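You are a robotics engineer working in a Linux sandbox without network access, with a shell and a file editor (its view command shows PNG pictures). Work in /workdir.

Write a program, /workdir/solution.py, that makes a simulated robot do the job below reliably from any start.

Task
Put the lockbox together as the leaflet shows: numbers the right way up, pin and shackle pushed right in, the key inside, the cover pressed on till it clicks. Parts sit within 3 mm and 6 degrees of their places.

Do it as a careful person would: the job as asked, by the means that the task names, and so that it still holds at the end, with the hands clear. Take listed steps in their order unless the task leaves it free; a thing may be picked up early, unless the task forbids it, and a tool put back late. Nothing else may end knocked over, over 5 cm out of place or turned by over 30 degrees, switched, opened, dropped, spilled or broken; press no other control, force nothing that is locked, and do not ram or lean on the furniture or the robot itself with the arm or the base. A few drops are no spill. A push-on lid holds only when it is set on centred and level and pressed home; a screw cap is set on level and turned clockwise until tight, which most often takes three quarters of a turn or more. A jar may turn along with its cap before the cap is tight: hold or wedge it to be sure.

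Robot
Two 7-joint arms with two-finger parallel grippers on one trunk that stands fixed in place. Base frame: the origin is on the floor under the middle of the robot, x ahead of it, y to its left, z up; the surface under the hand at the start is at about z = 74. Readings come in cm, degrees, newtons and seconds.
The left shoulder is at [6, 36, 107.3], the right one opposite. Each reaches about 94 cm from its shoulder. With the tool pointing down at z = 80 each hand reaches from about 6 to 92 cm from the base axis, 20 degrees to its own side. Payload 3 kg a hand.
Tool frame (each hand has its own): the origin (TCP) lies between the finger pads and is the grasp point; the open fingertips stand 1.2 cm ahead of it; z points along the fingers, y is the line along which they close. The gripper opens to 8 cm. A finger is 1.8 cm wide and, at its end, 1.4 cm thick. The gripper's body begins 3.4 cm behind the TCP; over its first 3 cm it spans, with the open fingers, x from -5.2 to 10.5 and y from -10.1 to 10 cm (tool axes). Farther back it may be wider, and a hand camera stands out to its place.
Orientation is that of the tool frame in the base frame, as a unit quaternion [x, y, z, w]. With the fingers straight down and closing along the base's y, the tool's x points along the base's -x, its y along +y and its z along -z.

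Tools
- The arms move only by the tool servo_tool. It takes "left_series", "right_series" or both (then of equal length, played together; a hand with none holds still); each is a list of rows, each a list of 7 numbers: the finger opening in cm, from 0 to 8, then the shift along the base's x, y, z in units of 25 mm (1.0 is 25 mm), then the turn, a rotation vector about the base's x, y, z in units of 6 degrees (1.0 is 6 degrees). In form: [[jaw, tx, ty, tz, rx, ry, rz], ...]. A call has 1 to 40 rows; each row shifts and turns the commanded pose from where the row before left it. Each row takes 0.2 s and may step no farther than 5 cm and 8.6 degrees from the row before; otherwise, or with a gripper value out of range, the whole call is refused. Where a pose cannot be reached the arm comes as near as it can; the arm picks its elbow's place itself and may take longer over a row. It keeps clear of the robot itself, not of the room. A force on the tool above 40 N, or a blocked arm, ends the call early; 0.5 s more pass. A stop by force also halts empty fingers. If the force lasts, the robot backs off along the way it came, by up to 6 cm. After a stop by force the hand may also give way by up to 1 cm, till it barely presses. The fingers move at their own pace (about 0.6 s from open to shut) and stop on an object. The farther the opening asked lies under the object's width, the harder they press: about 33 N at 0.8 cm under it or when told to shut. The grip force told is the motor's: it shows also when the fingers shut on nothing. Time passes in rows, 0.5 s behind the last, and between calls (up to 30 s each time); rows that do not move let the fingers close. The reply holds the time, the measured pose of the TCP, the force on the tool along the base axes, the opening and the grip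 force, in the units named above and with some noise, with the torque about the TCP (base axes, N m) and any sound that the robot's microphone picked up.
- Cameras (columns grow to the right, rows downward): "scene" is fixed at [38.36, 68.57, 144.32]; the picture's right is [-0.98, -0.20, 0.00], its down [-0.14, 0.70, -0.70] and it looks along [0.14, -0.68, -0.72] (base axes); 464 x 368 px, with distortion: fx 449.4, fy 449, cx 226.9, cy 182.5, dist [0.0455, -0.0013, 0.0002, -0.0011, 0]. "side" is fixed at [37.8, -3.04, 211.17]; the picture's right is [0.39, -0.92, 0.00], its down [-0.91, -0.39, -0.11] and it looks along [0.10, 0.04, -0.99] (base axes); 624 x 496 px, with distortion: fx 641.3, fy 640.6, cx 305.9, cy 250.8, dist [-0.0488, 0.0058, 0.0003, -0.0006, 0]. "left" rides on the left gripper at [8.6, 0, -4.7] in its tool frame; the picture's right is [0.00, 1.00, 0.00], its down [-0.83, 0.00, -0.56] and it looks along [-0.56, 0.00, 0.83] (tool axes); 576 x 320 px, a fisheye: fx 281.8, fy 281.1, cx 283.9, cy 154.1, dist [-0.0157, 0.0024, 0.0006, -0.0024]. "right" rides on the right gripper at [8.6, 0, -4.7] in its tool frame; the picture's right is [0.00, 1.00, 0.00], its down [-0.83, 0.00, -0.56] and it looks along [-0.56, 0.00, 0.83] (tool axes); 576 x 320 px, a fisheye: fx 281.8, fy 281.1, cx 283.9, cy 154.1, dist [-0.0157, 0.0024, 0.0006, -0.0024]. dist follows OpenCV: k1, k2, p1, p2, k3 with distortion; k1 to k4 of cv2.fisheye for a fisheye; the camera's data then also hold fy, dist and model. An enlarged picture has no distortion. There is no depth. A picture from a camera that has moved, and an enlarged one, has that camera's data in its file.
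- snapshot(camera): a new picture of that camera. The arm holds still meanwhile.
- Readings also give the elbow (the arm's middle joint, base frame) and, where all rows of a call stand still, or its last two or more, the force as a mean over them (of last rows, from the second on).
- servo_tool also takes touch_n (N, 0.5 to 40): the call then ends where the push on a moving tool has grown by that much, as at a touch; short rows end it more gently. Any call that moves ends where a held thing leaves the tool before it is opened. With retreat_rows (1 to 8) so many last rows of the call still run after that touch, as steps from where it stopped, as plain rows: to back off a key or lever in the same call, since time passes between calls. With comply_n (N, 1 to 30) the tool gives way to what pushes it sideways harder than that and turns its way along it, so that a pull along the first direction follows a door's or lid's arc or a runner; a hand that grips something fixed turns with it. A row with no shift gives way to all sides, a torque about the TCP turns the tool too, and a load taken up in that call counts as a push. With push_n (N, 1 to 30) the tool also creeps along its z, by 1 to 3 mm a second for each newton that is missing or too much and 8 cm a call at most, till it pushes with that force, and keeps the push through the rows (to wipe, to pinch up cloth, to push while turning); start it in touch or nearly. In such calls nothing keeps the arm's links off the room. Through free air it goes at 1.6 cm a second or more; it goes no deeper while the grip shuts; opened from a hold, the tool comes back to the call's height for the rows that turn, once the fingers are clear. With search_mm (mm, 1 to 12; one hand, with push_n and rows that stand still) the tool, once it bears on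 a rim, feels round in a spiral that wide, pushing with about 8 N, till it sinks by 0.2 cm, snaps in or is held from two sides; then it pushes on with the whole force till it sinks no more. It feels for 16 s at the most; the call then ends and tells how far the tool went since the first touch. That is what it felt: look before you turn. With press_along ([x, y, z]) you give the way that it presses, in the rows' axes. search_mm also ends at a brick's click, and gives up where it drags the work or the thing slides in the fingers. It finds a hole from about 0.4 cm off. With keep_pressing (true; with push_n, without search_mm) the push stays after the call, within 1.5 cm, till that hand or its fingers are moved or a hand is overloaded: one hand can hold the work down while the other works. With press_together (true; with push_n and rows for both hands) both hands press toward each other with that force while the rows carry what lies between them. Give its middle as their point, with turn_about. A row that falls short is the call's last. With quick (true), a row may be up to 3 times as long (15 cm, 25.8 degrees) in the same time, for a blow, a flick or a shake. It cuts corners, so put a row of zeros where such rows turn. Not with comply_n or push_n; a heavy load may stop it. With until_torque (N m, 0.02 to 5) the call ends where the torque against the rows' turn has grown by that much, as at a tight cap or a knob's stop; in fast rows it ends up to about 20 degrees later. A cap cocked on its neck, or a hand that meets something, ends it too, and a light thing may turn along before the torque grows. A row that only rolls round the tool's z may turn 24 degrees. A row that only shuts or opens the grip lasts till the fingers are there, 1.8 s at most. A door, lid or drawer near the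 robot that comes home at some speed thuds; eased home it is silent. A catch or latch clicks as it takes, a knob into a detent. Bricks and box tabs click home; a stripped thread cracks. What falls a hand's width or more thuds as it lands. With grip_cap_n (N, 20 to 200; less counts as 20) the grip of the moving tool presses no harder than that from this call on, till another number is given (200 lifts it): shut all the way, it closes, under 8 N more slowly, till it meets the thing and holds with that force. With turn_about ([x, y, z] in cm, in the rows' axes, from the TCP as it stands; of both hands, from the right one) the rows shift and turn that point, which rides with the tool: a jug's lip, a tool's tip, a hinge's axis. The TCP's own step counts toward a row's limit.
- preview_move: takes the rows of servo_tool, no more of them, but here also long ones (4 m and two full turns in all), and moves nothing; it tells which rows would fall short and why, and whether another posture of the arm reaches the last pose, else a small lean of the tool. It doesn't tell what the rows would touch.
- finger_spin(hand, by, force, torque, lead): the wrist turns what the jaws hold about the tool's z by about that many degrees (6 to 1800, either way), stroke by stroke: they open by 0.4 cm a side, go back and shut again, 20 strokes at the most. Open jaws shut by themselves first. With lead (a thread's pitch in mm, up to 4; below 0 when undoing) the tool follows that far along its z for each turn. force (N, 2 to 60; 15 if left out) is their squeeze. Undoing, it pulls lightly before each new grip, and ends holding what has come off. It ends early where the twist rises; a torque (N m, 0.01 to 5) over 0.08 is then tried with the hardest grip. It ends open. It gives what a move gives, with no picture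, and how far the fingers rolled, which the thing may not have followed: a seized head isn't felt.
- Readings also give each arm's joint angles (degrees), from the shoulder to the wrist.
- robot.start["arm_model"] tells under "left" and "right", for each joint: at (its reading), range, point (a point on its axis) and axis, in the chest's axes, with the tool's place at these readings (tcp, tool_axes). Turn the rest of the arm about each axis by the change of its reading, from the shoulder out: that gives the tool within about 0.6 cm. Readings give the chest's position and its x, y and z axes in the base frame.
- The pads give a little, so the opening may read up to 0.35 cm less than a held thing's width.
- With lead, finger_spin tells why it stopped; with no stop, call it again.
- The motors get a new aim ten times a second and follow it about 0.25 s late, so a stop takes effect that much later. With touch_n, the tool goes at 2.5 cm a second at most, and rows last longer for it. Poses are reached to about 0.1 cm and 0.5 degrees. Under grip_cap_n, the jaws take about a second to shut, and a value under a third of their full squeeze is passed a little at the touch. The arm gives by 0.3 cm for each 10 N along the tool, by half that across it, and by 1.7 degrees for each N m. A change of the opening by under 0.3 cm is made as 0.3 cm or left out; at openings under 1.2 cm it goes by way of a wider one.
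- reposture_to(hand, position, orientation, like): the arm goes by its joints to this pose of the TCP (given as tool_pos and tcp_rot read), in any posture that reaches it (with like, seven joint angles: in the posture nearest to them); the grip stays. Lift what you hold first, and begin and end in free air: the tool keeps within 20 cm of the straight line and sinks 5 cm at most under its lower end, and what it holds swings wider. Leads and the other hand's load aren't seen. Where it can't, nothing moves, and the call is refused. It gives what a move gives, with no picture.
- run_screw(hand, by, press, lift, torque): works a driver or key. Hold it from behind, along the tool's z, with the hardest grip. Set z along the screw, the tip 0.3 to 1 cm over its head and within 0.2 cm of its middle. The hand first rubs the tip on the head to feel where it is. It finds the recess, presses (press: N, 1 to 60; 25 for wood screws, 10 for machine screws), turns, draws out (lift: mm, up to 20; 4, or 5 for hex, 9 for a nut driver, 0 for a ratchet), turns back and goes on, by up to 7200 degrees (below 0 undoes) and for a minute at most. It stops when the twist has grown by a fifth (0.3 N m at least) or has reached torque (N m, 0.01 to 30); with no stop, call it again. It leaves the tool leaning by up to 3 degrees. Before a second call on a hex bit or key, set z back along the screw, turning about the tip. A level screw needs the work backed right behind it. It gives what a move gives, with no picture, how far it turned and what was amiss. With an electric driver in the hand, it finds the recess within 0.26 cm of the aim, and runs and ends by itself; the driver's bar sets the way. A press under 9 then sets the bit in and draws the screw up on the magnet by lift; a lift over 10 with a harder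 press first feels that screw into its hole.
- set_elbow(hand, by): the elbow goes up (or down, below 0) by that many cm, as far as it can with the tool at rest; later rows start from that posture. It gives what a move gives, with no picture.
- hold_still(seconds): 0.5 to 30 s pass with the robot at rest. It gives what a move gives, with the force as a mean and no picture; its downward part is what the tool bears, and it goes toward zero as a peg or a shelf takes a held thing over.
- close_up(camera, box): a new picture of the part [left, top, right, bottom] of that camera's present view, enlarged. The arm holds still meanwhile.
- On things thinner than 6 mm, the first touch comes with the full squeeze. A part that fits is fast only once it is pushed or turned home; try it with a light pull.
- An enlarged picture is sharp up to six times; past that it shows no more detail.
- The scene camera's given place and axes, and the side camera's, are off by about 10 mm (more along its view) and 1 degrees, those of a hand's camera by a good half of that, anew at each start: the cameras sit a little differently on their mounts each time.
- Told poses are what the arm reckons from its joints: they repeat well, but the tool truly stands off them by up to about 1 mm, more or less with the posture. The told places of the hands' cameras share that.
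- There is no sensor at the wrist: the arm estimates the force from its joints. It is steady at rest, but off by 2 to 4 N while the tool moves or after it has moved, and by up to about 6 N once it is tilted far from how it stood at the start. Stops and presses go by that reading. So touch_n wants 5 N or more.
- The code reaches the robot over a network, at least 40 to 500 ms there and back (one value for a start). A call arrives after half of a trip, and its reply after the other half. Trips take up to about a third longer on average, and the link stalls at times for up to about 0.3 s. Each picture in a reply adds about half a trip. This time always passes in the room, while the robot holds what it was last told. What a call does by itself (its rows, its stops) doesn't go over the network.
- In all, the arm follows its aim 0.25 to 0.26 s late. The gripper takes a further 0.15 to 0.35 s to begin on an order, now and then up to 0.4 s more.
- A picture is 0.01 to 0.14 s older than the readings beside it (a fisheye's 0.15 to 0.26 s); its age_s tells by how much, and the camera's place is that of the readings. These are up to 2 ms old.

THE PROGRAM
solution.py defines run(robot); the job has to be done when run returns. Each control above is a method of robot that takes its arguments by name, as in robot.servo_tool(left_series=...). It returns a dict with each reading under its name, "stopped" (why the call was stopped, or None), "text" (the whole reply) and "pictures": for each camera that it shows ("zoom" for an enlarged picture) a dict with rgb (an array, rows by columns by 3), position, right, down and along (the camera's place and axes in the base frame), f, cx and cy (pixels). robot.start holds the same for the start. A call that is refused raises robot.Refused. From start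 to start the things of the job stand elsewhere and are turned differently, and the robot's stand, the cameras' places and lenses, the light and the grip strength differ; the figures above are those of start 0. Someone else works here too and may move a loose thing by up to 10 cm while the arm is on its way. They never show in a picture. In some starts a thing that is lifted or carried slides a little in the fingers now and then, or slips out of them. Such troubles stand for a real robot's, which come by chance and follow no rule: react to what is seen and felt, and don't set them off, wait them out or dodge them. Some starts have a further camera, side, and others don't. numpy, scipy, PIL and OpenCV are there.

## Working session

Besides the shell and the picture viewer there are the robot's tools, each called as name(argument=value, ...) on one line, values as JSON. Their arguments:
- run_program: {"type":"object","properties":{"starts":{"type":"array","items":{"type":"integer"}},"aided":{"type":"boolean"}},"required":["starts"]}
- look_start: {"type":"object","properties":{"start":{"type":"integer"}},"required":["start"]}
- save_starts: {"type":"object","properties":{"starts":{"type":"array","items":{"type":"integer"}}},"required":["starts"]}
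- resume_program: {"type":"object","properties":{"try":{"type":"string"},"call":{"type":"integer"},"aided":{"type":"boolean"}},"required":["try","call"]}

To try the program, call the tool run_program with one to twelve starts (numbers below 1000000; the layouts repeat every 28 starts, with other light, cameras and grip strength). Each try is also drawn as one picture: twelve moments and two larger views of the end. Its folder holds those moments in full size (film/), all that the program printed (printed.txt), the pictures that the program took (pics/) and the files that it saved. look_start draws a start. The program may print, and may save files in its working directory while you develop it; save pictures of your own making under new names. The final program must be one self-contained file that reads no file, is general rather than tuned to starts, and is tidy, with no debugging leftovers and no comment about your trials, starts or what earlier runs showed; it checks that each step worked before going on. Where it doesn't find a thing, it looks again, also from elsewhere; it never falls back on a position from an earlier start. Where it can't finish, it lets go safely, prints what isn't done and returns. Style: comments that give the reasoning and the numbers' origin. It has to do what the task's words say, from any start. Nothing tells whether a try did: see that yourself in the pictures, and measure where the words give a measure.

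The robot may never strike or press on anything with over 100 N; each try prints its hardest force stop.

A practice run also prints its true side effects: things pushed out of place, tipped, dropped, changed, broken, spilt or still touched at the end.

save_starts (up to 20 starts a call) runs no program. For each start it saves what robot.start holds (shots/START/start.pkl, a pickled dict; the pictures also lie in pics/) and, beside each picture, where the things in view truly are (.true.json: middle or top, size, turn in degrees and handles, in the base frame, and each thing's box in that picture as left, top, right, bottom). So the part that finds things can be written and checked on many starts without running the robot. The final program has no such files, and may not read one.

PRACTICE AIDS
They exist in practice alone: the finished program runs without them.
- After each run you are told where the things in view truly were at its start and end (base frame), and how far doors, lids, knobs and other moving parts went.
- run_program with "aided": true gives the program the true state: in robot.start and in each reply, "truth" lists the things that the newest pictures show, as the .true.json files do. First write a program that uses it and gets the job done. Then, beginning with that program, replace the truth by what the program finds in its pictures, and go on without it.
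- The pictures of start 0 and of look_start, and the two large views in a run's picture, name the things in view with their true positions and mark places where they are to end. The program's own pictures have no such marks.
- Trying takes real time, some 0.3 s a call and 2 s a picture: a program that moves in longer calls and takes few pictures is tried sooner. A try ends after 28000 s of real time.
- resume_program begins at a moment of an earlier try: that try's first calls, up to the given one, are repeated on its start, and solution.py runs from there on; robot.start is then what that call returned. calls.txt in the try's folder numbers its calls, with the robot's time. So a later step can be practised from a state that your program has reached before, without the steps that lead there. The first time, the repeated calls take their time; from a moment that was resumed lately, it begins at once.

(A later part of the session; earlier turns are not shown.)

```bash
cd /workdir && cat src/70_plan.py src/60_scene.py
```

```text
# ---------------------------------------------------------------------------
# Planning: which arm takes what, in which grip, and where it goes
# ---------------------------------------------------------------------------

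HOVER = 8.0  # from this far above a grip the camera has the part in the middle of its picture
ELBOW_ROOM = 3.0  # left round what is set down: a finger and its way to open


@dataclass(frozen=True, eq=False)
class Grip:
    G: np.ndarray  # the tool's pose in the part's frame
    width: float  # of the part between the pads
    opening: float
    cost: float  # 0 if the part can go into the case in this grip
    settle: np.ndarray = field(default_factory=lambda: np.eye(4))  # from how the part is to lie to how it is let go


def grips(at, yaws, width, opening, cost=0):
    """Upright grips with the TCP at `at`, and leaning ones whose fingertips come just as far down."""
    for yaw in yaws:
        for lean in (0, 12, -12, 24, -24, 36, -36):
            rise = TIP * (math.cos(math.radians(lean)) - 1) + 0.9 * abs(math.sin(math.radians(lean)))
            yield Grip(at @ hand_pose((0, 0, rise), yaw, lean), width, opening, cost + abs(lean) / 12)


def over_pin(x):
    """Upright over a point of a pin that lies on its head and its tip, the fingertips just off the table."""
    return shift(x, 0, 0) @ turn(Y, 3.3) @ shift(0, 0, TIP + 0.09 - carry(PIN_LYING.lift, x * X)[2])


def standing_up(yaw):
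    """A flat wheel is taken with the hand leaning one way and let go with it leaning the other way, each as far
    as the hand clears the table. It is then 11 degrees short of upright, and would take 21 to fall back."""
    G = inverse(WHEEL_FLAT.lift) @ turn(Z, yaw) @ hand_pose((0.32, 0, 1.57), 0, 48)
    return Grip(G, 3.0, 4.4, 1, pose(0.15 * Z, (hand_pose((0, 0, 0), 0, -31) @ inverse(G))[:3, :3]))


STANDING_UP = [standing_up(yaw) for yaw in range(0, 360, 20)]
GRIPS = {
    # Over its centre of mass, beside the pin's head once that is in the way, or above a block that stands close by.
    CASE: [grip for y, z, cost in ((0.3, -1.2, 0), (2.6, -1.2, 2.5), (-2.2, -1.2, 3), (0.3, 0.12, 3.5))
           for grip in grips(shift(0, y, z), (90, -90), 7.8, 8.0, cost)],
    # Between the case's other wheels there is room for the fingers only on a wheel's rim.
    WHEEL: [*grips(shift(0, 0, 0.65), (0, 180), 3.0, 4.0), *grips(shift(0, 0, 0.65), (90, -90), 1.2, 2.2, 1)],
    # Pin and shackle go in with the camera on the case's side, where it sees both. The pin's head
    # is taken so far out that the fingers clear the case when it is home.
    PIN: [*grips(over_pin(4.15), (0,), 1.2, 2.4), *grips(over_pin(4.15), (180,), 1.2, 2.4, 1),
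          *grips(over_pin(0), (0, 180), 0.46, 1.6, 3), *grips(over_pin(-2), (0, 180), 0.46, 1.6, 4)],
    SHACKLE: [*grips(shift(0, 1.2, 0.9), (90,), 5.1, 6.3), *grips(shift(0, 1.2, 0.9), (-90,), 5.1, 6.3, 1),
              *grips(shift(0, -0.5, 0.9), (90, -90), 5.1, 6.3, 1), *grips(shift(0, -2.2, 0.9), (90, -90), 5.1, 6.3, 2)],
    KEY: [*grips(shift(-1.56, 0, 1.15), (0, 180), 2.5, 3.6)],
    COVER: [*grips(shift(0, -2.67, 1.75), (0, 180), 1.25, 3.0)],
}
# Above these points of a part the shut fingertips can bear on it.
BEARINGS = {KEY: [(-1.56, 0, 0)], PIN: [(3.8, 0, 0), (-2, 0, 0)], WHEEL: [(0, 0, 0)],
            SHACKLE: [(0, 3.75, 0), *((x, y, 0) for x in (LEG, -LEG) for y in (1, -3))]}


@dataclass(frozen=True, eq=False)
class Step:
    name: str
    part: Part
    home: np.ndarray  # the part's pose in the finished case
    over: tuple  # from there to where it is clear of the case's top
    feelers: tuple  # if it is stopped, it is tried this far off, in turn: about as far as its place takes it from
    way: np.ndarray = None  # from home to where a part that is pushed in from the side starts

    def at(self, C, offset=(0, 0, 0)):
        return C @ pose(offset) @ self.home

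    def station(self, C, G):
        """Where the part is held while it and the case are measured: beside the case, where it stands
        out against the table. The camera is then over the case, or leans so as to see it."""
        if self.way is None:
            beside = -np.sign(G[0, 0]) * (CASE.high[0] + self.part.high[0] + 1.1)
            return self.at(C, self.over + (beside - self.home[0, 3]) * X)
        return self.at(C, self.way + self.over) @ G @ turn(Y, 30) @ inverse(G)


# In the leaflet's order. Pin and shackle start with their tips 0.5 cm before the wall.
STEPS = [*(Step(f"wheel {k + 1}", WHEEL, pose(AXLE + x * X), (0, 0, 3.9), (0.12 * X,)) for k, x in enumerate(CRADLES)),
         Step("pin", PIN, pose(AXLE + 0.85 * X), (0, 0, 4.5), (0.18 * Z, 0.18 * Y, 0.35 * Z), 8.1 * X),
         Step("shackle", SHACKLE, shift(0, 8.5, -1.82), (0, 0, 4.5), (0.18 * Z, 0.18 * X, 0.35 * Z), 3.95 * Y),
         Step("key", KEY, shift(0, -5.1, -1.25), (0, 0, 3.2), ()),
         Step("cover", COVER, np.eye(4), (0, 0, 3.3), (0.12 * X, 0.12 * Y))]


def find_in_wall(step, C, views, screens):
    """A pin or shackle, and how far it is from home. If it was let go on its way in, it sags about the mouth
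    of its hole, at most till it meets the table. None if it rather lies on the table before the hole."""
    part, out, length, found = step.part, unit(step.way), max(step.way), []
    models, walls = [part.edges], [(CASE.low, CASE.high)]
    if part is SHACKLE:
        # No single guise of it holds in every light.
        models, walls = [shiny_edges, SHINING.edges, shackle_edges, knob_edges], WALLS
    screens = [*screens, *((C, *wall) for wall in walls)]

    def best(T, frame, moves):
        own = inverse(frame) @ T
        merit = np.mean([merits(mounted(model, own), frame, views, moves, part.channel, 0.06, screens)
                         for model in models], 0)
        return Fit(frame @ moves[merit.argmax()] @ own, merit.max())

    mouth = C @ pose(np.where(out, CASE.high, step.home[:3, 3])) @ turn(Z, 90 * out[1])
    fall = step.home[2, 3] - CASE.low[2] - part.high[2]
    for depth in np.arange(-0.15, length - 0.5, 0.1):
        level = step.at(C, depth * out)
        lever = corners(inverse(mouth) @ level, part.low, part.high)[:, 0].max()
        sag = min(3 + 9 * depth, math.degrees(fall / lever) + 1) / 2
        found.append((best(level, mouth, turn(Y, sag) @ grid(0, 0, 0, 0, (sag, 1.5), (sag / 2, 1.5))), depth))
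    hanging, depth = max(found, key=lambda candidate: candidate[0].score)
    before = step.at(C, step.way + (0, 0, CASE.low[2] - step.home[2, 3])) @ ON_TABLE[part].lift
    lying = best(before, before, grid((1.5, 0.12), (1.5, 0.12), 0, 0, 0, (12, 2)))
    return (hanging.T, depth) if hanging.score > max(0.25, lying.score) else (None, length)


def find_in_case(step, C, views, screens):
    """Where a step's part is in or on the case (None if it isn't seen there), and whether that is its place."""
    home, view = step.at(C), views[-1]
    if step.part is WHEEL:
        # In its cradle a wheel has about 0.15 cm of play. Upright digits give over 0.4, an empty cradle about 0.
        return None, max(digits_upright(view, home @ shift(x, 0, 0)) for x in (-0.15, 0, 0.15)) > 0.22
    if step.part is KEY:
        screens = [*screens, *((C, *wall) for wall in WALLS)]
        return None, contrast(KEY, measure(KEY, home, view, 0.45, 12, screens).T, view, screens) > 0.4
    if step.part is COVER:
        T, score = best_fit(measure_cover(home @ shift(x, 0, 0), views, screens) for x in (0, -1.2, 1.2))
        distance, angle = gap(T, home)
        return (T, distance < 0.45 and angle < 3) if score > 0.6 else (None, False)
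    T, depth = find_in_wall(step, C, views, screens)
    return T, depth < 0.2  # the task allows 0.3 cm


# place: where the thing is to end on the table, or None if it goes into the case. A grip of no width drags it there.
Move = namedtuple("Move", "cost thing arm grip place")


def has_room(arm, T, opening, heights, for_fingers=None):
    """Whether a hand can come down to a pose."""
    return (arm.comfortable(T) and arm.comfortable(raised(T, HOVER)) and clears(carry(T, HAND_POINTS), heights)
            and clears(carry(T, finger_points(opening)), heights if for_fingers is None else for_fingers))


def cheapest(moves):
    return min(moves, key=lambda move: move.cost, default=None)


class Planner:
    """Finds the next move for the steps that are left. It moves nothing."""

    def __init__(self, arms, scene, steps, mishaps):
        self.arms, self.scene, self.steps, self.mishaps = arms, scene, steps, mishaps
        # By the time of a step, the parts of the earlier ones no longer lie about.
        self.spaces, gone = {}, scene.along_with(scene.case)
        for step in steps:
            gone = gone + scene.of(step.part)
            self.spaces[step] = scene.heights(gone)

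    def cost(self, arm, T):
        """An arm likes a pose in the middle of its reach, and none at which something went wrong."""
        gaps = [gap(T, where) for who, where in self.mishaps if who is arm]
        return abs(arm.stretch(T) - 45) / 50 + 1.5 * sum(distance < 1.5 and angle < 8 for distance, angle in gaps)

    def picks(self, thing, without=()):
        if self.scene.covered(thing, without):
            return []
        heights, beside = self.scene.heights(without), self.scene.heights([thing, *without], unpropped=thing)
        return [Move(grip.cost + self.cost(arm, thing.T @ grip.G), thing, arm, grip, None)
                for arm in self.arms for grip in (STANDING_UP if thing.flat else GRIPS[thing.part])
                if has_room(arm, thing.T @ grip.G, grip.opening, heights, beside)]

    def fitters(self, step, C):
        """The arms and grips with which a step can be done on a case at C."""
        heights = self.spaces[step]
        poses = [step.at(C)] if step.way is None else [step.at(C, step.way * s) for s in (1, 0, 0.5, 0.25, 0.75)]
        if not all(self.scene.top[cells(T[:3, 3])] and clears(carry(T, body_points(step.part, 0.5)), heights)
                   for T in poses):
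            return []
        return [(arm, grip) for arm in self.arms for grip in GRIPS[step.part] if not grip.cost
                and all(has_room(arm, T @ grip.G, grip.opening, heights) for T in [*poses, step.station(C, grip.G)])]

    def site_cost(self, C, picks):
        """How many parts would have to change grips for a case at C; None if a step can't be done there."""
        cost = 0
        for step in sorted(self.steps, key=lambda step: step.way is None):
            fitters = self.fitters(step, C)
            if not fitters or not self.scene.bears(C, step) or (step.way is not None and self.crowds(step, C)):
                return None
            cost += sum(not any((move.arm, move.grip) in fitters for move in moves)
                        for thing, moves in picks.items() if thing.part is step.part) / (3 if step.part is WHEEL else 1)
        return cost

    def crowds(self, step, C):
        """Whether what this step leaves standing out of the case would be too near to a later part."""
        taken = footprint(step.at(C), step.part.low, step.part.high, ELBOW_ROOM - 0.5)
        return any(taken[cells(carry(thing.T, grip.G[:3, 3]))] for later in self.steps[self.steps.index(step) + 1:]
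                   for thing in self.scene.of(later.part) for grip in GRIPS[later.part][:1])

    def places(self, thing, near):
        """Poses on bare table with room all round, the nearest first; the ways into the case stay free."""
        scene, rest = self.scene, ON_TABLE[thing.part]
        heights = scene.heights(scene.along_with(thing))
        for step in self.steps:
            if step.way is not None and thing.part is not CASE:
                heights[footprint(step.at(scene.case.T, step.way), step.part.low, step.part.high)] = np.inf
        room = scene.room(heights)
        outline = np.concatenate([carry(inverse(thing.T) @ other.T, body_points(other.part, 1.0))
                                  for other in scene.along_with(thing)])
        spots = level_grid(range(30, 72, 2), range(-40, 41, 2), scene.table).reshape(-1, 3)
        turns = [turn(Z, yaw_of(thing.T) + yaw) @ rest.lift for yaw in sorted(range(-180, 180, 15), key=abs)]
        for spot in sorted(spots, key=lambda spot: np.linalg.norm(spot[:2] - near)):
            if room[cells(spot)] > ELBOW_ROOM:
                for T in (pose(spot) @ turned for turned in turns):
                    if room[cells(carry(T, outline))].min() > ELBOW_ROOM:
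                        yield T

    def relocation(self, thing, near, judge=lambda T: 0):
        """The best way to set a thing down elsewhere; judge gives a place's cost, or None if it won't do."""
        picks, moves = sorted(self.picks(thing), key=lambda move: move.cost), []
        heights = self.scene.heights(self.scene.along_with(thing))
        for T in self.places(thing, near) if picks else ():
            cost = judge(T)
            pick = None if cost is None else next(
                (m for m in picks if has_room(m.arm, T @ m.grip.settle @ m.grip.G, m.grip.opening, heights)), None)
            if pick:
                T = T @ pick.grip.settle
                cost += self.cost(pick.arm, T @ pick.grip.G) + np.linalg.norm(T[:2, 3] - near) / 20
                moves.append(pick._replace(cost=pick.cost + cost, place=T))
                if len(moves) == 60:
                    break
        return cheapest(moves)

    def clearing(self, thing):
        """A way to move a neighbour that keeps the fingers from a thing."""
        for other in sorted(self.scene.things, key=lambda other: gap(other.T, thing.T)[0]):
            if other.rest and other is not thing and self.picks(thing, self.scene.along_with(other)):
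                move = self.case_move() if other.part is CASE else self.aside(other)
                if move:
                    return move
        return None

    def aside(self, thing):
        """A way to set a thing down well clear of where it is."""
        taken = footprint(*thing.box(), ELBOW_ROOM)

        def judge(T):
            if taken[cells(carry(T, body_points(thing.part, 1.0)))].any():
                return None
            return self.site_cost(T, {}) if thing.part is CASE else 0

        return self.relocation(thing, np.array([45.0, thing.T[1, 3]]), judge)

    def dragging(self, thing):
        """A way to draw a thing into the open under the shut fingertips, if that gives it clearly more room."""
        scene, part, moves = self.scene, thing.part, []
        free = thing.rest is ON_WOOD[part] or (thing.rest.lift is not None and not thing.rest.propped)
        if part not in BEARINGS or not free or scene.covered(thing, ()):
            return None
        heights, outline = scene.heights([thing], 0.1), carry(thing.T, body_points(part, 0.5))
        room, ways = scene.room(heights), level_grid(range(-9, 10), range(-9, 10), 0.0).reshape(-1, 3)
        lengths = np.linalg.norm(ways, axis=1)
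        rooms = np.array([room[cells(outline + share * ways[:, None])].min(1) for share in np.linspace(0, 1, 12)])
        gains = np.minimum(rooms[-1], ELBOW_ROOM + 0.5) - rooms[0] - 0.1 * lengths
        gains *= rooms.min(0) > np.minimum(rooms[0], 0.3) - 0.3
        half = part.high[0] if thing.flat else part.high[2]
        for top in carry(thing.T, BEARINGS[part]) + half * Z:
            # Pressed on top of a block, it might take the block along, so it then goes only a little way.
            high = top[2] > scene.table + 2 * half + 0.7
            best = (gains * (lengths < (3.2 if high else np.inf))).argmax()
            beside = scene.heights([thing], 0.1, thing) if high else heights
            for arm, yaw, (x, y) in itertools.product(self.arms, range(0, 360, 30), (
                    (0, 0), (0.6, 0), (-0.6, 0), (0, 0.9), (0, -0.9))) if gains[best] > 0.8 else ():
                T = hand_pose(top + TIP * Z, yaw) @ shift(x, y, 0)
                if all(has_room(arm, pose(share * ways[best]) @ T, 0.0, heights, beside) for share in (0, 0.5, 1)):
                    clearance = room[cells(corners(T, (-0.9, -1.45, 0), (0.9, 1.45, 0)))].min().clip(0, 0.8)
                    cost = self.cost(arm, T) + math.hypot(x, y) + 2 * (high - clearance)
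                    grip = Grip(inverse(thing.T) @ T, 0, 0, 0)
                    moves.append(Move(cost, thing, arm, grip, pose(ways[best]) @ thing.T))
        return cheapest(moves)

    def free_picks(self):
        """How each loose thing could be taken, were the case and the other wheels out of the way."""
        return {thing: self.picks(thing, self.scene.along_with(self.scene.case) + self.scene.of(WHEEL))
                for thing in self.scene.things if thing.rest}

    def case_move(self):
        picks = self.free_picks()
        # Both arms work well in front of the robot's middle.
        return self.relocation(self.scene.case, np.array([44.0, 0.0]), lambda C: self.site_cost(C, picks))

    def next_move(self):
        case, step = self.scene.case, self.steps[0]
        if self.site_cost(case.T, {}) is None:
            return self.case_move() or self.clearing(case)
        if self.steps == STEPS:
            # Moving the empty case once may save several parts a change of grip.
            move = self.case_move()
            if move and move.cost + 0.5 < self.site_cost(case.T, self.free_picks()):
                return move
        things, fitters = self.scene.of(step.part), self.fitters(step, case.T)
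        for thing in things:
            # Where two grips have failed, the map is wrong about the room.
            failures = sum(gap(where, thing.T)[0] < 5 for _, where in self.mishaps)
            move = failures % 3 == 2 and thing.table_rest is not WHEEL_STANDING and self.dragging(thing)
            if move:
                return move
        # A part from the table is taken more exactly than one that has fallen onto a block.
        direct = cheapest(move._replace(cost=move.cost + self.cost(move.arm, step.at(case.T) @ move.grip.G)
                                        + 3 * (thing.rest is ON_WOOD[step.part]))
                          for thing in things for move in self.picks(thing) if (move.arm, move.grip) in fitters)
        if direct and direct.cost < 3:
            return direct
        for thing in things:
            heights = self.scene.heights([thing])
            move = self.relocation(thing, np.array([48.0, (thing.T[1, 3] + case.T[1, 3]) / 2]), lambda T: min(
                (self.cost(arm, T @ grip.G) for arm, grip in fitters
                 if has_room(arm, T @ grip.G, grip.opening, heights)), default=None))
            if move:
                return move
        last_resorts = (way(thing) for way in (self.clearing, self.dragging) for thing in things)
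        return direct or next(filter(None, last_resorts), None)


# ---------------------------------------------------------------------------
# The table: what lies where, and where there is room
# ---------------------------------------------------------------------------

CELL, MAP_CORNER, MAP_SHAPE = 0.25, np.array([10.0, -70.0]), (440, 560)
WOOD_HEIGHT = 2.4  # of the highest block
LEAST_SCORE = 0.25  # of a candidate in an overview; true parts reach 0.3 to 0.9


def cells(points):
    index = np.clip(((points[..., :2] - MAP_CORNER) / CELL).astype(int), 0, np.subtract(MAP_SHAPE, 1))
    return index[..., 0], index[..., 1]


def footprint(T, low, high, margin=0.0):
    """The cells under a posed box."""
    outline = cv2.convexHull(np.int32(np.c_[cells(corners(T, low, high, margin))[::-1]]))
    return cv2.fillConvexPoly(np.zeros(MAP_SHAPE, np.uint8), outline, 1) > 0


def disc(radius):
    return cv2.getStructuringElement(cv2.MORPH_ELLIPSE, (2 * round(radius / CELL) + 1,) * 2)


@functools.cache
def body_points(part, spacing):
    """The cover counts as plate, handle and what hangs under it, the leaflet as a wedge."""
    if part is LEAFLET:
        points = level_grid(np.arange(-22, 22, spacing), np.arange(-0.7, 20, spacing), 0.0).reshape(-1, 3)
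        points[:, 2] = np.minimum((points[:, 1] + 0.8) * math.tan(math.radians(LEAFLET_SLOPE)), 27.5)
        return points
    if part is COVER:
        return skin([(part.low, (3.9, 7.2, 0.35)), ((-1.7, -3.3, 0), (1.7, -2.0, 1.55))], spacing)
    return skin([(part.low, part.high)], spacing)


def best_apart(candidates, count):
    """The best of some poses with scores, but no two in one place."""
    best = []
    for candidate in sorted(candidates, key=lambda candidate: -candidate[1]):
        if len(best) < count and all(gap(candidate[0], other[0])[0] > 1.6 for other in best):
            best.append(candidate)
    return best


class Thing:
    """A part where it is. Its rest is None once it has been put into the case."""

    def __init__(self, part, rest, T):
        self.part, self.rest, self.T = part, rest, T
        self.read = rest is not WHEEL_STANDING  # only a close look tells which way up a wheel's digits are

    def box(self):
        return self.T, self.part.low, self.part.high

    @property
    def flat(self):
        return self.part is WHEEL and abs(self.T[2, 0]) > 0.7

    @property
    def table_rest(self):
        return WHEEL_FLAT if self.flat else ON_TABLE[self.part]


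class Scene:
    def __init__(self, views, leaflet, edge, table):
        self.table, self.things = table, []
        self.overviews = [Overview(view, table) for view in views]
        self.fixed = np.full(MAP_SHAPE, -np.inf)
        places = level_grid(*(low + CELL * (np.arange(n) + 0.5) for low, n in zip(MAP_CORNER, MAP_SHAPE)), table)
        self.top = carry(inverse(edge), places)[..., 0] > 0.5
        if leaflet is not None:
            self.stamp(self.fixed, LEAFLET, leaflet)
        for overview in self.overviews:
            view = overview.view
            under = view.on_level(np.moveaxis(np.indices(view.rgb.shape[:2])[::-1], 0, -1), table)
            overview.untaken &= self.top[cells(under)] & (abs(under[..., 1]) < 56)
            if leaflet is not None:
                overview.untaken &= ~silhouette(view, leaflet @ turn(X, LEAFLET_SLOPE), (-21.5, 0, -0.3), (21.5, 31, 0))
        self.bare = self.top & np.any([o.at(~o.tints["dark"] & ~o.tints["wood"], places) for o in self.overviews], 0)
        # From wherever it is seen, a point inside a block is covered by wood, something dark or the shackle's thin rod.
        inside = places + 0.9 * Z
        wood = np.any([o.at(o.tints["wood"] & o.untaken, inside) for o in self.overviews], 0)
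        for o in self.overviews:
            wood &= ~ndimage.binary_opening(o.at(~o.tints["wood"] & ~o.tints["dark"], inside), disc(0.5))
        self.wood = cv2.morphologyEx(np.uint8(wood), cv2.MORPH_CLOSE, disc(0.75)) > 0

    # --- finding

    def find(self, rests, count, doubted, least=LEAST_SCORE):
        """Adds the best candidates for a part. Those at doubted places have failed a closer look."""
        found, heights = [], self.heights()
        for rest in rests if count > 0 else ():
            candidates = [candidate for overview in self.overviews for candidate in overview.candidates(rest)]
            if rest.part is COVER:
                # It is looked for level, and then fits only faintly if it leans.
                tilted = (self.tilted_cover(T) for T, _ in best_apart(candidates, 4))
                candidates = [candidate for candidate in tilted if candidate.score > 1.6 * least]
            for T, score in candidates:
                score *= 0.6 ** sum(how is rest and gap(T, where)[0] < 1.5 for how, where in doubted)
                if score > least:
                    found.append((T, score * 0.6 ** self.unlikely(rest, T, heights), rest))
        for T, _, rest in best_apart(found, count):
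            self.add(Thing(rest.part, rest, T))

    def unlikely(self, rest, T, heights):
        if rest.part is WHEEL:
            # The slots in the wooden holder and the borders of dark things look much like wheels.
            return int(heights[cells(T[:3, 3])] > self.table)
        if rest is SHACKLE_ON_EDGE:
            return 2  # half a shackle is far more easily seen in something else than a whole one
        return int(rest.part in (PIN, SHACKLE) and rest.propped != (self.wood_round(T) > 0.6))

    def tilted_cover(self, T):
        ends = corners(T, COVER.low, COVER.high)
        nearest = sorted(self.overviews, key=lambda o: (-o.at(o.usable, ends).sum(), gap(o.view.camera, T)[0]))
        views, hands = [o.view for o in nearest[:2]], nearest[0].hand + nearest[1].hand
        found = Fit(T, 0.0)
        for _ in range(2):
            # A steep cover is too far from level to be reached in one fit.
            if found.score < 0.7:
                found = best_fit([found, *(measure_cover(found.T @ turn(Z, yaw), views, hands) for yaw in (0, 180))])
        return found

    def wood_round(self, T):
        """The share of wood on a circle round a place."""
        return self.wood[cells(T[:3, 3] + 1.4 * ring(0, 1, 16).points[:, [1, 2, 0]])].mean()

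    def add(self, thing):
        self.things.append(thing)
        for overview in self.overviews:
            overview.untaken &= ~silhouette(overview.view, *thing.box(), 0.3)
        if not thing.rest or (thing.part in (PIN, KEY, CASE) and not thing.rest.propped):
            # Brass and red pass for wood.
            self.wood &= ~footprint(*thing.box(), 1.0 if thing.T[2, 3] > self.table + 2 else 0.6)
        if thing.part is not COVER:
            self.bare |= footprint(*thing.box(), 1.0) & self.top

    def of(self, part):
        return [thing for thing in self.things if thing.part is part and thing.rest]

    @property
    def case(self):
        return next(iter(self.of(CASE)), None)

    def along_with(self, thing):
        """A thing and all that moves when it does."""
        return [thing] + [other for other in self.things if thing.part is CASE and not other.rest]

    def put(self, thing, T):
        move = T @ inverse(thing.T)
        for other in self.along_with(thing):
            other.T = move @ other.T

    def covered(self, thing, without):
        """Whether the cover lies on a thing."""
        inner = carry(thing.T, 0.8 * body_points(thing.part, 0.5))
        return any(footprint(*cover.box())[cells(inner)].any() and cover.T[2, 3] > thing.T[2, 3]
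                   for cover in self.of(COVER) if cover is not thing and cover not in without)

    def bears(self, C, step):
        """Whether a case at C stays wholly on the table if a step's push takes it 2 cm along."""
        return step.way is None or self.top[cells(corners(C @ pose(-2 * unit(step.way)), CASE.low, CASE.high))].all()

    def on_table(self, T, rest):
        return shift(T[0, 3], T[1, 3], self.table) @ turn(Z, yaw_of(T @ inverse(rest.lift))) @ rest.lift

    # --- room

    def stamp(self, heights, part, T):
        points = carry(T, body_points(part, 0.15))
        np.maximum.at(heights, cells(points), points[:, 2])

    def heights(self, without=(), margin=0.25, unpropped=None):
        """How high everything stands, widened by a margin, were some things and one's support away."""
        wood = self.wood
        if unpropped and unpropped.rest.propped:
            # The pin's head stands out over the holder's edge; the other two lie on top of their blocks.
            low = (3.0, *PIN.low[1:]) if unpropped.part is PIN else unpropped.part.low
            wood = wood & ~footprint(unpropped.T, low, unpropped.part.high, 0.3 if unpropped.part is COVER else 2.5)
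        heights = np.where(wood, np.maximum(self.fixed, self.table + WOOD_HEIGHT), self.fixed)
        for thing in self.things:
            if thing not in without:
                self.stamp(heights, thing.part, thing.T)
        return np.maximum(cv2.dilate(heights + margin, disc(margin)), self.table - 0.05)

    def detours(self, carried, start, end):
        """Ways by two spots on which a load passes over fewer things than on the straight way, the best first."""
        def near(mask, reach):
            return ndimage.distance_transform_edt(~mask) * CELL < reach

        radius = np.linalg.norm(carried[0].part.high[:2])
        risk = 1 + 5 * near(self.heights(carried) > self.table, radius + 1.5) + 30 * near(~self.top, radius + 2)
        if self.case not in carried:
            # What falls into the case is the hardest to get back.
            risk += 60 * near(footprint(*self.case.box()), min(radius, 2.0) - 0.2)
        spots = np.r_[[start, end], level_grid(range(27, 72, 4), range(-40, 41, 4), start[2]).reshape(-1, 3)]
        ways = spots[None] - spots[:, None]
        legs = np.linalg.norm(ways[..., :2], axis=-1) * np.mean(
            [risk[cells(spots[:, None] + share * ways)] for share in np.linspace(0.02, 0.98, 30)], 0)
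        cost = legs[0][:, None] + legs + legs[1][None]
        best = np.unravel_index(np.argsort(cost, axis=None)[:200], cost.shape)
        return [spots[[i, j]] for i, j in zip(*best) if cost[i, j] < legs[0, 1] - 3]

    def room(self, heights):
        """For each cell, how far the table is bare all round; below 0, how far it is to the bare table."""
        free = self.bare & ~self.wood & (heights < self.table)
        return (ndimage.distance_transform_edt(free) - ndimage.distance_transform_edt(~free)) * CELL


def clears(points, heights):
    return bool((points[:, 2] > heights[cells(points)]).all())
```

View /workdir/runs/056_start136/film.png

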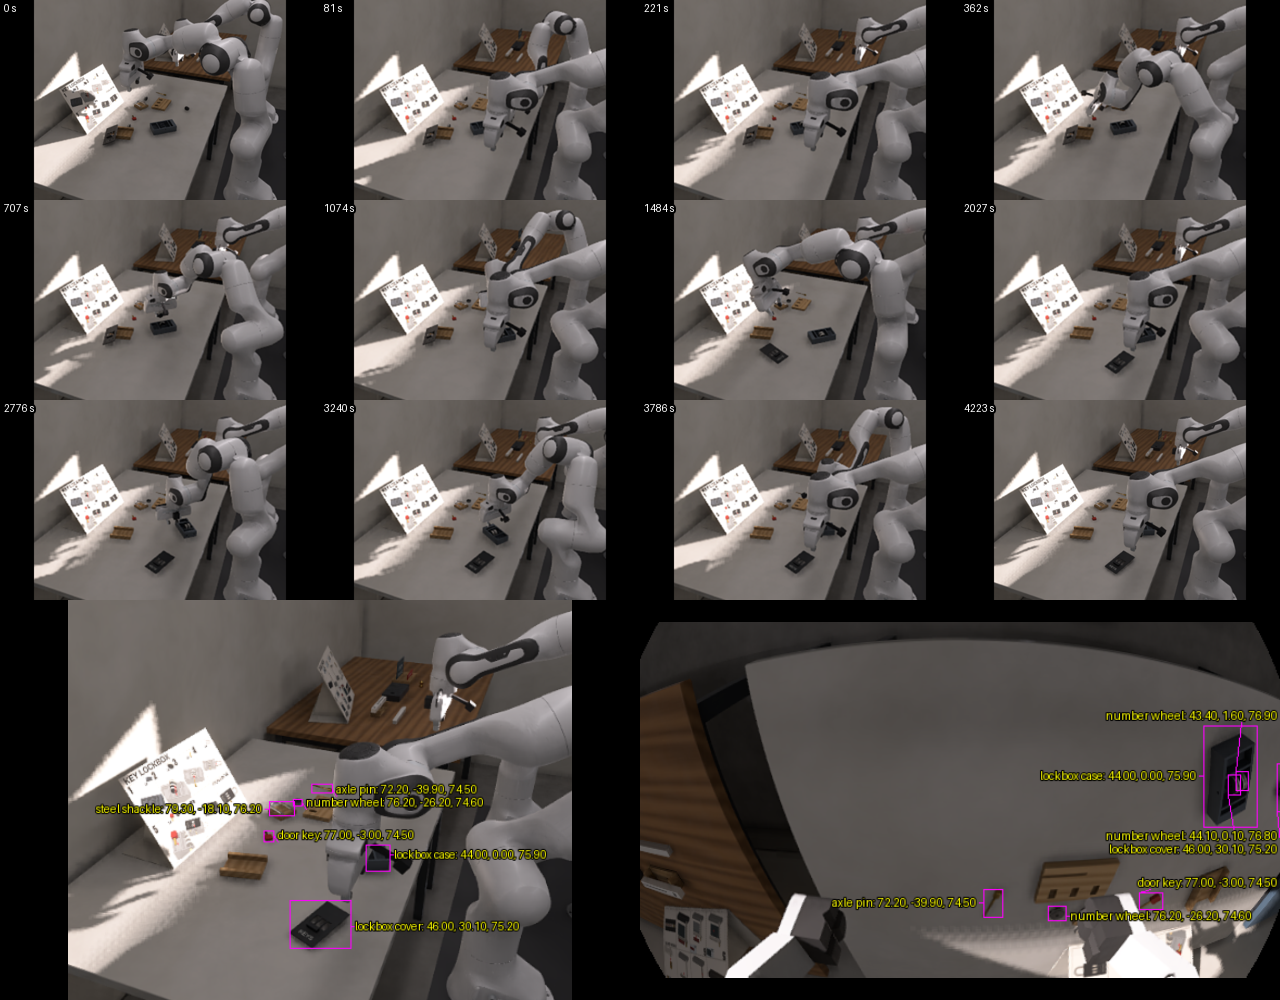

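```bash
cd /workdir && ls runs/056_start136/*.png runs/056_start136/n0[1-6]*.jpg runs/056_start136/n[1-6][0-9][0-9]_*.jpg 2>/dev/null | xargs -n1 basename | tr '\n' ' '; cat rs.py; cat t2.py | head -50
```

```text
film.png map079.png map1063.png map1388.png map1919.png map2030.png map2136.png map2255.png map2385.png map250.png map2882.png map353.png map434.png map567.png map669.png map753.png map865.png map965.png n106_held.jpg n107_case.jpg n118_case.jpg n119_review.jpg n124_wheel.jpg n129_wheel.jpg n197_case.jpg n198_review.jpg n199_review.jpg n200_review.jpg n204_case.jpg n205_review.jpg n206_review.jpg n211_case.jpg n212_review.jpg n213_review.jpg n231_fallen.jpg n250_fallen.jpg n318_case.jpg n319_review.jpg n320_review.jpg n321_review.jpg n326_case.jpg n327_review.jpg n328_review.jpg n333_case.jpg n334_review.jpg n335_review.jpg n353_fallen.jpg n417_case.jpg n418_review.jpg n419_review.jpg n420_review.jpg n425_case.jpg n426_review.jpg n427_review.jpg n432_case.jpg n433_review.jpg n434_review.jpg n444_wheel.jpg n449_wheel.jpg n454_wheel.jpg n467_held.jpg n468_case.jpg n479_case.jpg n480_review.jpg n481_review.jpg n552_case.jpg n553_review.jpg n554_review.jpg n555_review.jpg n560_case.jpg n561_review.jpg n566_case.jpg n567_review.jpg n577_case.jpg n580_case.jpg n654_case.jpg n655_review.jpg n656_review.jpg n657_review.jpg n662_case.jpg n663_review.jpg n668_case.jpg n669_review.jpg n674_wheel.jpg from t2 import *
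import types;SHOW='case cover key pin shackle wheel'
def rescene(run,call,start=None):
    """The scene of a logged survey, found anew."""
    L,view=logs(run);S=[e for e in L if e['kind']=='survey'];e=[e for e in S if e['call']==call][0]
    views=[view(*v) for v in e['views']];n=sorted(v[0] for v in e['views'])
    pk=json.load(open(sorted(glob.glob(f'runs/{run}/pics/*_zoom.json'),key=lambda f:int(f.split('/')[-1].split('_')[0]))[n[3]]))
    mount=e['views'][0][1][1];T=hand_pose((38,5,0),0,-20);T=raised(T,e['table']+38-(T@mount)[2,3])
    new=int(run[:3])>46;ahead=view(n[0 if new else 3]+1,(T,mount));lf=find_leaflet(ahead,e['table'])
    sc=Scene(views,lf.T if lf.score>.4 else None,find_near_edge(views[0 if new else 3],e['table']),e['table'])
    sc.find([CASE_STANDING],1,[]);done=[STEPS[k] for k in e['done']];todo=[s for s in STEPS if s not in done]
    for s in done: sc.add(Thing(s.part,None,s.at(sc.case.T)))
    for part,rests in RESTS.items(): sc.find(rests,sum(s.part is part for s in todo)-len(sc.of(part)),[])
    st=pickle.load(open('shots/%d/start.pkl'%(int(run.split('start')[1])%28),'rb'))
    rb=types.SimpleNamespace(start=st);arms=[Arm(rb,'left'),Arm(rb,'right')]
    print(*['%s(%.1f %.1f %d)'%(t.part.name,*t.T[:2,3],yaw_of(t.T)) for t in sc.things if t.rest and t.part.name in SHOW])
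    return sc,arms,todo,views
def desc(m):
    return 'none' if not m else '%s at %s %d, %s arm, cost %.1f (grip %d lean %d) %s'%(m.thing.part.name,m.thing.T[:2,3].round(1),yaw_of(m.thing.T),m.arm.name,m.cost,m.grip.cost,np.linalg.norm(lean_and_yaw(m.thing.T@m.grip.G)[0]),'' if m.place is None else '-> %s %d'%(m.place[:2,3],yaw_of(m.place)))
from dev import *
def logs(run):
    L=pickle.load(open(f'runs/{run}/log.pkl','rb'));P=sorted(glob.glob(f'runs/{run}/pics/*_zoom.json'),key=lambda f:int(f.split('/')[-1].split('_')[0]))
    def view(no,corr):
        f=P[no-1];p=json.load(open(f));p['rgb']=cv2.imread(f[:-4]+'png')[:,:,::-1].copy();return View(p,*corr) if isinstance(corr,tuple) else oldview(p,corr)
    return L,view
```

```bash
cd /workdir && cat src/30_parts.py; cat ed.py; cat resume.py
```

```text
# ---------------------------------------------------------------------------
# The parts' shapes (cm), measured in enlarged pictures. In the finished box all their frames
# lie as the case's does: x toward the pin's head, y toward the shackle, z up.
# ---------------------------------------------------------------------------

@dataclass(frozen=True, eq=False)
class Part:
    name: str
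    edges: object  # eye -> Edges, both in the part's frame
    channel: str  # the picture in which it is dark
    low: tuple  # two corners of the box round it
    high: tuple
    seen: float = 0.45  # least share of its edges that a close look has to find


AXLE = np.array([0.0, 0.2, -0.89])  # on the line of the pin; the case's origin is the middle of its top
CRADLES = (-1.8, 0.0, 1.8)
LEAFLET_SLOPE = 60.0
LEG = 2.21  # the shackle's legs and their holes lie this far from the middle


# The case's side walls, and the walls across it round key pocket, wheel compartment and slot.
WALLS = [*(((x0, -7.2, -3.8), (x1, 7.2, 0)) for x0, x1 in ((-3.9, -3.29), (3.29, 3.9))),
         *(((-3.9, y0, -3.8), (3.9, y1, 0)) for y0, y1 in ((-7.2, -6.7), (-3.51, -3.0), (3.4, 3.93), (5.2, 7.2)))]


def case_edges(eye, against=lambda outline: outline):
    """The outline (without the feet), and the rims of key pocket, wheel compartment and slot."""
    return join(against(box_outline((-3.9, -7.2, -3.63), (3.9, 7.2, 0), eye)), opening(-3.2, 3.2, -6.7, -3.51, 0),
                opening(-3.29, 3.29, -3.0, 3.4, 0), opening(-3.29, 3.29, 3.93, 5.2, 0))


def wheel_edges(eye):
    """The white band's borders, and the black faces' outlines."""
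    near = np.sign(eye[0])
    found = []
    for side in (1, -1):
        border = ring(side * 0.49, 1.595, 60)
        # Seen at a flat angle, the band hides the far black face and meets the background itself.
        black = (side == near) | (facing(border, eye) > 0.5)
        found.append(select(border._replace(inward=black[:, None] * side * X), facing(border, eye) > 0.2))
    front, back = ring(near * 0.595, 1.545, 60), ring(-near * 0.595, 1.545, 60)
    axial = abs(unit(eye)[0])
    if axial > 0.1:
        found.append(select(front, facing(front, eye) < (0.25 if axial > 0.6 else -0.15)))
    return join(*found, select(back, facing(back, eye) > 0.5))


def pin_edges(eye):
    found = [rod_outline(np.linspace(-4.0, 2.3, 25)[:, None] * X, X, 0.233, eye),
             rod_outline(np.linspace(3.2, 4.35, 8)[:, None] * X, X, 0.62, eye),
             Edges(np.tile(-4.48 * X, (3, 1)), np.tile(unit(np.cross(X, eye)), (3, 1)), np.tile(X, (3, 1)))]
    for x, side in ((3.07, -1), (4.54, 1)):
        rim = ring(x, 0.62, 32)
        outline = facing(rim, eye) * np.sign(side * (x - eye[0])) > 0.2
        found.append(select(rim._replace(inward=rim.inward * 0 - side * X), outline))
    return join(*found)


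def bent_rod(radius, eye, dark=1.0):
    """The shackle's bow, and its legs down to their necks."""
    angle = np.radians(np.linspace(10, 170, 24))[:, None]
    out = np.cos(angle) * X + np.sin(angle) * Y
    legs = [rod_outline(x * X + np.linspace(-3.4, 1.4, 20)[:, None] * Y, Y, radius, eye, dark) for x in (LEG, -LEG)]
    return join(rod_outline(1.54 * Y + LEG * out, np.cross(Z, out), radius, eye, dark), *legs)


def shackle_edges(eye):
    """The rod, with the neck and the knob at each of its ends."""
    found = [bent_rod(0.39, eye)]
    for x in (LEG, -LEG):
        found.append(rod_outline(x * X + np.linspace(-4.1, -3.87, 3)[:, None] * Y, Y, 0.25, eye))
        knob = np.array([x, -4.36, 0])
        sight = unit(eye - knob)
        ahead = unit(sight * sight[1] - Y)
        angle = np.radians(np.linspace(-90, 90, 13))[:, None]
        out = np.cos(angle) * ahead + np.sin(angle) * np.cross(ahead, sight)
        found.append(Edges(knob + 0.39 * out, np.cross(sight, out), -out))
    return join(*found)


def gleam_edges(eye, half_width=0.17):
    """The bright line along the top of the shackle, and the bright spots on its knobs."""
    spot = placed(turn(Y, 90), ring(0, half_width, 10))
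    knobs = [placed(shift(x, -4.36, 0), spot._replace(inward=-spot.inward)) for x in (LEG, -LEG)]
    return placed(shift(0, 0, 0.1), join(bent_rod(half_width, eye, -1.0), *knobs))


def shiny_edges(eye):
    """Steel mirrors what is round it, so either side of its outline may be the darker."""
    return either_way(shackle_edges(eye))


def knob_edges(eye):
    """In the dark of the case's slot, the shackle's necks and knobs are bright."""
    outline = shackle_edges(eye)
    return select(outline._replace(inward=-outline.inward), outline.points[:, 1] < -3.5)


def leg_edges(eye):
    outline = shackle_edges(eye)
    return select(outline, outline.points[:, 1] < 1.6)


def bow_edges(eye):
    outline = shackle_edges(eye)
    return select(outline, outline.points[:, 1] > 0.5)


def key_edges(eye):
    """The red head, a square with round corners and 0.86 cm high under its bevels, and the blade."""
    found = []
    for quarter in range(4):
        side = join(line((1.26, -0.65, 0), (1.26, 0.65, 0), -X, 0.15),
                    placed(shift(0.65, 0.65, 0) @ turn(Y, -90), select(ring(0, 0.61, 16), slice(13, 16))))
        found.append(placed(shift(-1.56, 0, 0) @ turn(Z, 90 * quarter), side))
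    head = join(*found)
    head = select(head, (head.points[:, 0] < -0.4) | (abs(head.points[:, 1]) > 0.5))
    head = head._replace(points=head.points - 0.43 * np.sign(facing(head, eye))[:, None] * Z)
    return join(head, line((0.3, -0.45, 0), (2.3, -0.45, 0), Y, 0.12), line((0.3, 0.35, 0), (2.3, 0.35, 0), -Y))


def letter_edges(eye):
    """The straight strokes of the word KEYS on the cover."""
    return join(*(line((*a, 0.35), (*b, 0.35), inward, 0.11) for a, b, inward in (
        ((-2.14, -5.82), (-2.14, -4.65), -X), ((-0.96, -5.82), (-0.96, -4.65), -X),
        ((-0.96, -5.82), (-0.04, -5.82), -Y), ((-0.96, -4.65), (-0.04, -4.65), Y),
        ((0.44, -5.82), (0.44, -5.35), -X), ((0.75, -5.82), (0.75, -5.35), X))))


def plate_edges(eye):
    """The cover's plate and its three windows."""
    top = 0.35
    found = [box_outline((-3.89, -7.2, 0), (3.89, 7.2, top), eye)]
    for x in CRADLES:
        # Of a window's wall that the eye sees, it is the lower edge that stands out.
        for side in (1, -1):
            wall = x + side * 0.76
            z = top * (side * (eye[0] - wall) > 0)
            found.append(line((wall, -1.34, z), (wall, 1.73, z), side * X))
        z = top * (eye[1] > 1.73)
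        found.append(line((x - 0.76, 1.73, z), (x + 0.76, 1.73, z), Y))
    return join(*found)


def cover_edges(eye):
    """Where the plate mirrors the sun, it is brighter than what is round it."""
    return join(either_way(plate_edges(eye)), letter_edges(eye))


def leaflet_edges(eye):
    """The leaflet's lower edge and its three darkest drawings; the origin is under the middle of that edge."""
    found = [line((-21, 0.5, 0), (21, 0.5, 0), -Y, 1.5)]
    for drawing in (((-19.5, 18.6), (-12.1, 16.4), (-10.6, 19.1), (-10.6, 20.6), (-17.3, 22.6), (-19.6, 20)),
                    ((0.6, 6.5), (6.5, 4.9), (7.9, 7.3), (7.8, 9), (2.6, 10.3), (0.6, 8.4)),
                    ((10.5, 5.6), (16.9, 5.6), (16.9, 9.1), (10.5, 9.1))):
        outline = np.c_[drawing, np.zeros(len(drawing))]
        found += [line(a, b, np.cross(Z, b - a), 0.8) for a, b in zip(outline, np.roll(outline, -1, 0))]
    return placed(turn(X, LEAFLET_SLOPE), join(*found))


CASE = Part("case", case_edges, "slate", (-3.9, -7.2, -3.8), (3.9, 7.2, 0))
WHEEL = Part("wheel", wheel_edges, "grey", (-0.6, -1.55, -1.55), (0.6, 1.55, 1.55))
PIN = Part("pin", pin_edges, "brass", (-4.55, -0.65, -0.65), (4.55, 0.65, 0.65))
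SHACKLE = Part("shackle", shiny_edges, "grey", (-2.65, -4.75, -0.4), (2.65, 4.15, 0.4))
KEY = Part("key", key_edges, "warm", (-2.8, -1.3, -0.5), (2.8, 1.3, 0.5))
COVER = Part("cover", cover_edges, "slate", (-3.9, -7.2, -1.5), (3.9, 7.2, 1.55))
LEAFLET = Part("leaflet", leaflet_edges, "grey", (-21, 0, 0), (21, 19.5, 26.5))

LETTERS = replace(COVER, edges=letter_edges)
DARK_COVER = replace(COVER, edges=lambda eye: join(plate_edges(eye), letter_edges(eye)))  # from afar
# Steel has little colour of its own. It shows by its gleam, by the shade round it, or against wood.
GLEAM, SHADE = replace(SHACKLE, edges=gleam_edges), replace(SHACKLE, edges=functools.partial(bent_rod, 0.58))
STEEL = replace(SHACKLE, edges=shackle_edges, channel="steel")
SHINING = replace(SHACKLE, edges=lambda eye: join(shiny_edges(eye), gleam_edges(eye, 0.25)))  # from close by


def corners(T, low, high, margin=0.0):
    ends = np.array([np.subtract(low, margin), np.add(high, margin)])
    return carry(T, [ends[index, range(3)] for index in np.ndindex(2, 2, 2)])


def pad_edges(width):
    """The black finger pads' edges on the camera's side, in the tool's frame."""
    found = []
    for side in (1, -1):
        def corner(x, y, z):
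            return x, side * (width / 2 + y), z
        found += [line(corner(0.93, 0.2, 0.957), corner(0.93, 0.935, 0.957), -Z, 0.06),
                  line(corner(0.93, 0.935, 0.957), corner(0.93, 0.935, -0.595), -side * Y, 0.1),
                  line(corner(0.93, 0.805, -0.595), corner(-0.76, 0.805, -0.595), -side * Y, 0.1),
                  line(corner(-0.76, 0.805, -0.595), corner(-0.76, 0.2, -0.595), X, 0.06)]
    return lambda eye: join(*found)


TIP = 1.24  # the fingertips touch things this far ahead of the TCP
# The hand's body, its camera, the box at its back and the wrist, in the tool's frame.
HAND_BOXES = (((-3.1, -10.1, -10), (3.1, 10.1, -3.4)), ((3, -1.6, -9), (10.6, 1.6, -4.4)),
              ((-5.3, -3, -8.2), (-3, 3, -4.6)), ((-4.6, -4.6, -22), (4.6, 4.6, -10)))


def finger_boxes(width):
    """Both fingers at an opening: 1.8 by 1.45 cm at the end, and thicker toward the hand."""
    return [((-half, min(ys), back), (half, max(ys), front))
            for half, thick, back, front in ((0.9, 1.45, -0.6, TIP), (1.0, 2.0, -1.8, -0.6), (1.1, 2.7, -3.4, -1.8))
            for ys in (np.array([width / 2, width / 2 + thick]) * side for side in (1, -1))]


def skin(boxes, spacing):
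    """Points all over the faces of some boxes."""
    points = []
    for low, high in boxes:
        axes = [np.linspace(a, b, 2 + int((b - a) / spacing)) for a, b in zip(low, high)]
        for k in range(3):
            faces = axes[:k] + [axes[k][[0, -1]]] + axes[k + 1:]
            points.append(np.stack(np.meshgrid(*faces), -1).reshape(-1, 3))
    return np.concatenate(points)


HAND_POINTS = skin(HAND_BOXES, 1.4)


@functools.cache
def finger_points(width):
    return skin(finger_boxes(width), 0.6)
def sub(f,a,b):
    f=f if '/' in f or f.endswith('.py') else __import__('glob').glob('/workdir/src/%s*.py'%f)[0]
    s=open(f).read();assert s.count(a)==1,(f,s.count(a),a);open(f,'w').write(s.replace(a,b))
def span(f,a,b,new):
    f=f if '/' in f or f.endswith('.py') else __import__('glob').glob('/workdir/src/%s*.py'%f)[0]
    s=open(f).read();assert s.count(a)==1,(f,s.count(a),a);i=s.index(a);j=len(s) if b is None else s.index(b,i);open(f,'w').write(s[:i]+new+s[j:])

# ===== resume prelude =====
RES=('043_start46',4,['case','wheel','pin','shackle'])
_init0=Job.__init__
def _init(job,robot):
    run,done,handled=RES
    robot.start=_pk.load(open('/workdir/shots/%s/start.pkl'%run.split('start')[1],'rb'))
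    _init0(job,robot);r=robot.hold_still(seconds=.5)
    for l in open('/workdir/runs/%s/dbg.txt'%run):
        if ' cal ' in l:
            a=job.arms[l.split()[3]=='right'];a.mount=a.told_mount@as_pose(np.array(l.split('[')[2].split(']')[0].split(),float));a.calibration=1
        if 's table ' in l: job.table,job.felt=float(l.split()[3]),True
    for a in job.arms: a.read(r);a.jaw=min(8,max(0,a.width))
    job.done=STEPS[:done];job.handled={p for p in (CASE,WHEEL,PIN,SHACKLE,KEY,COVER) if p.name in handled}
Job.__init__=_init
```

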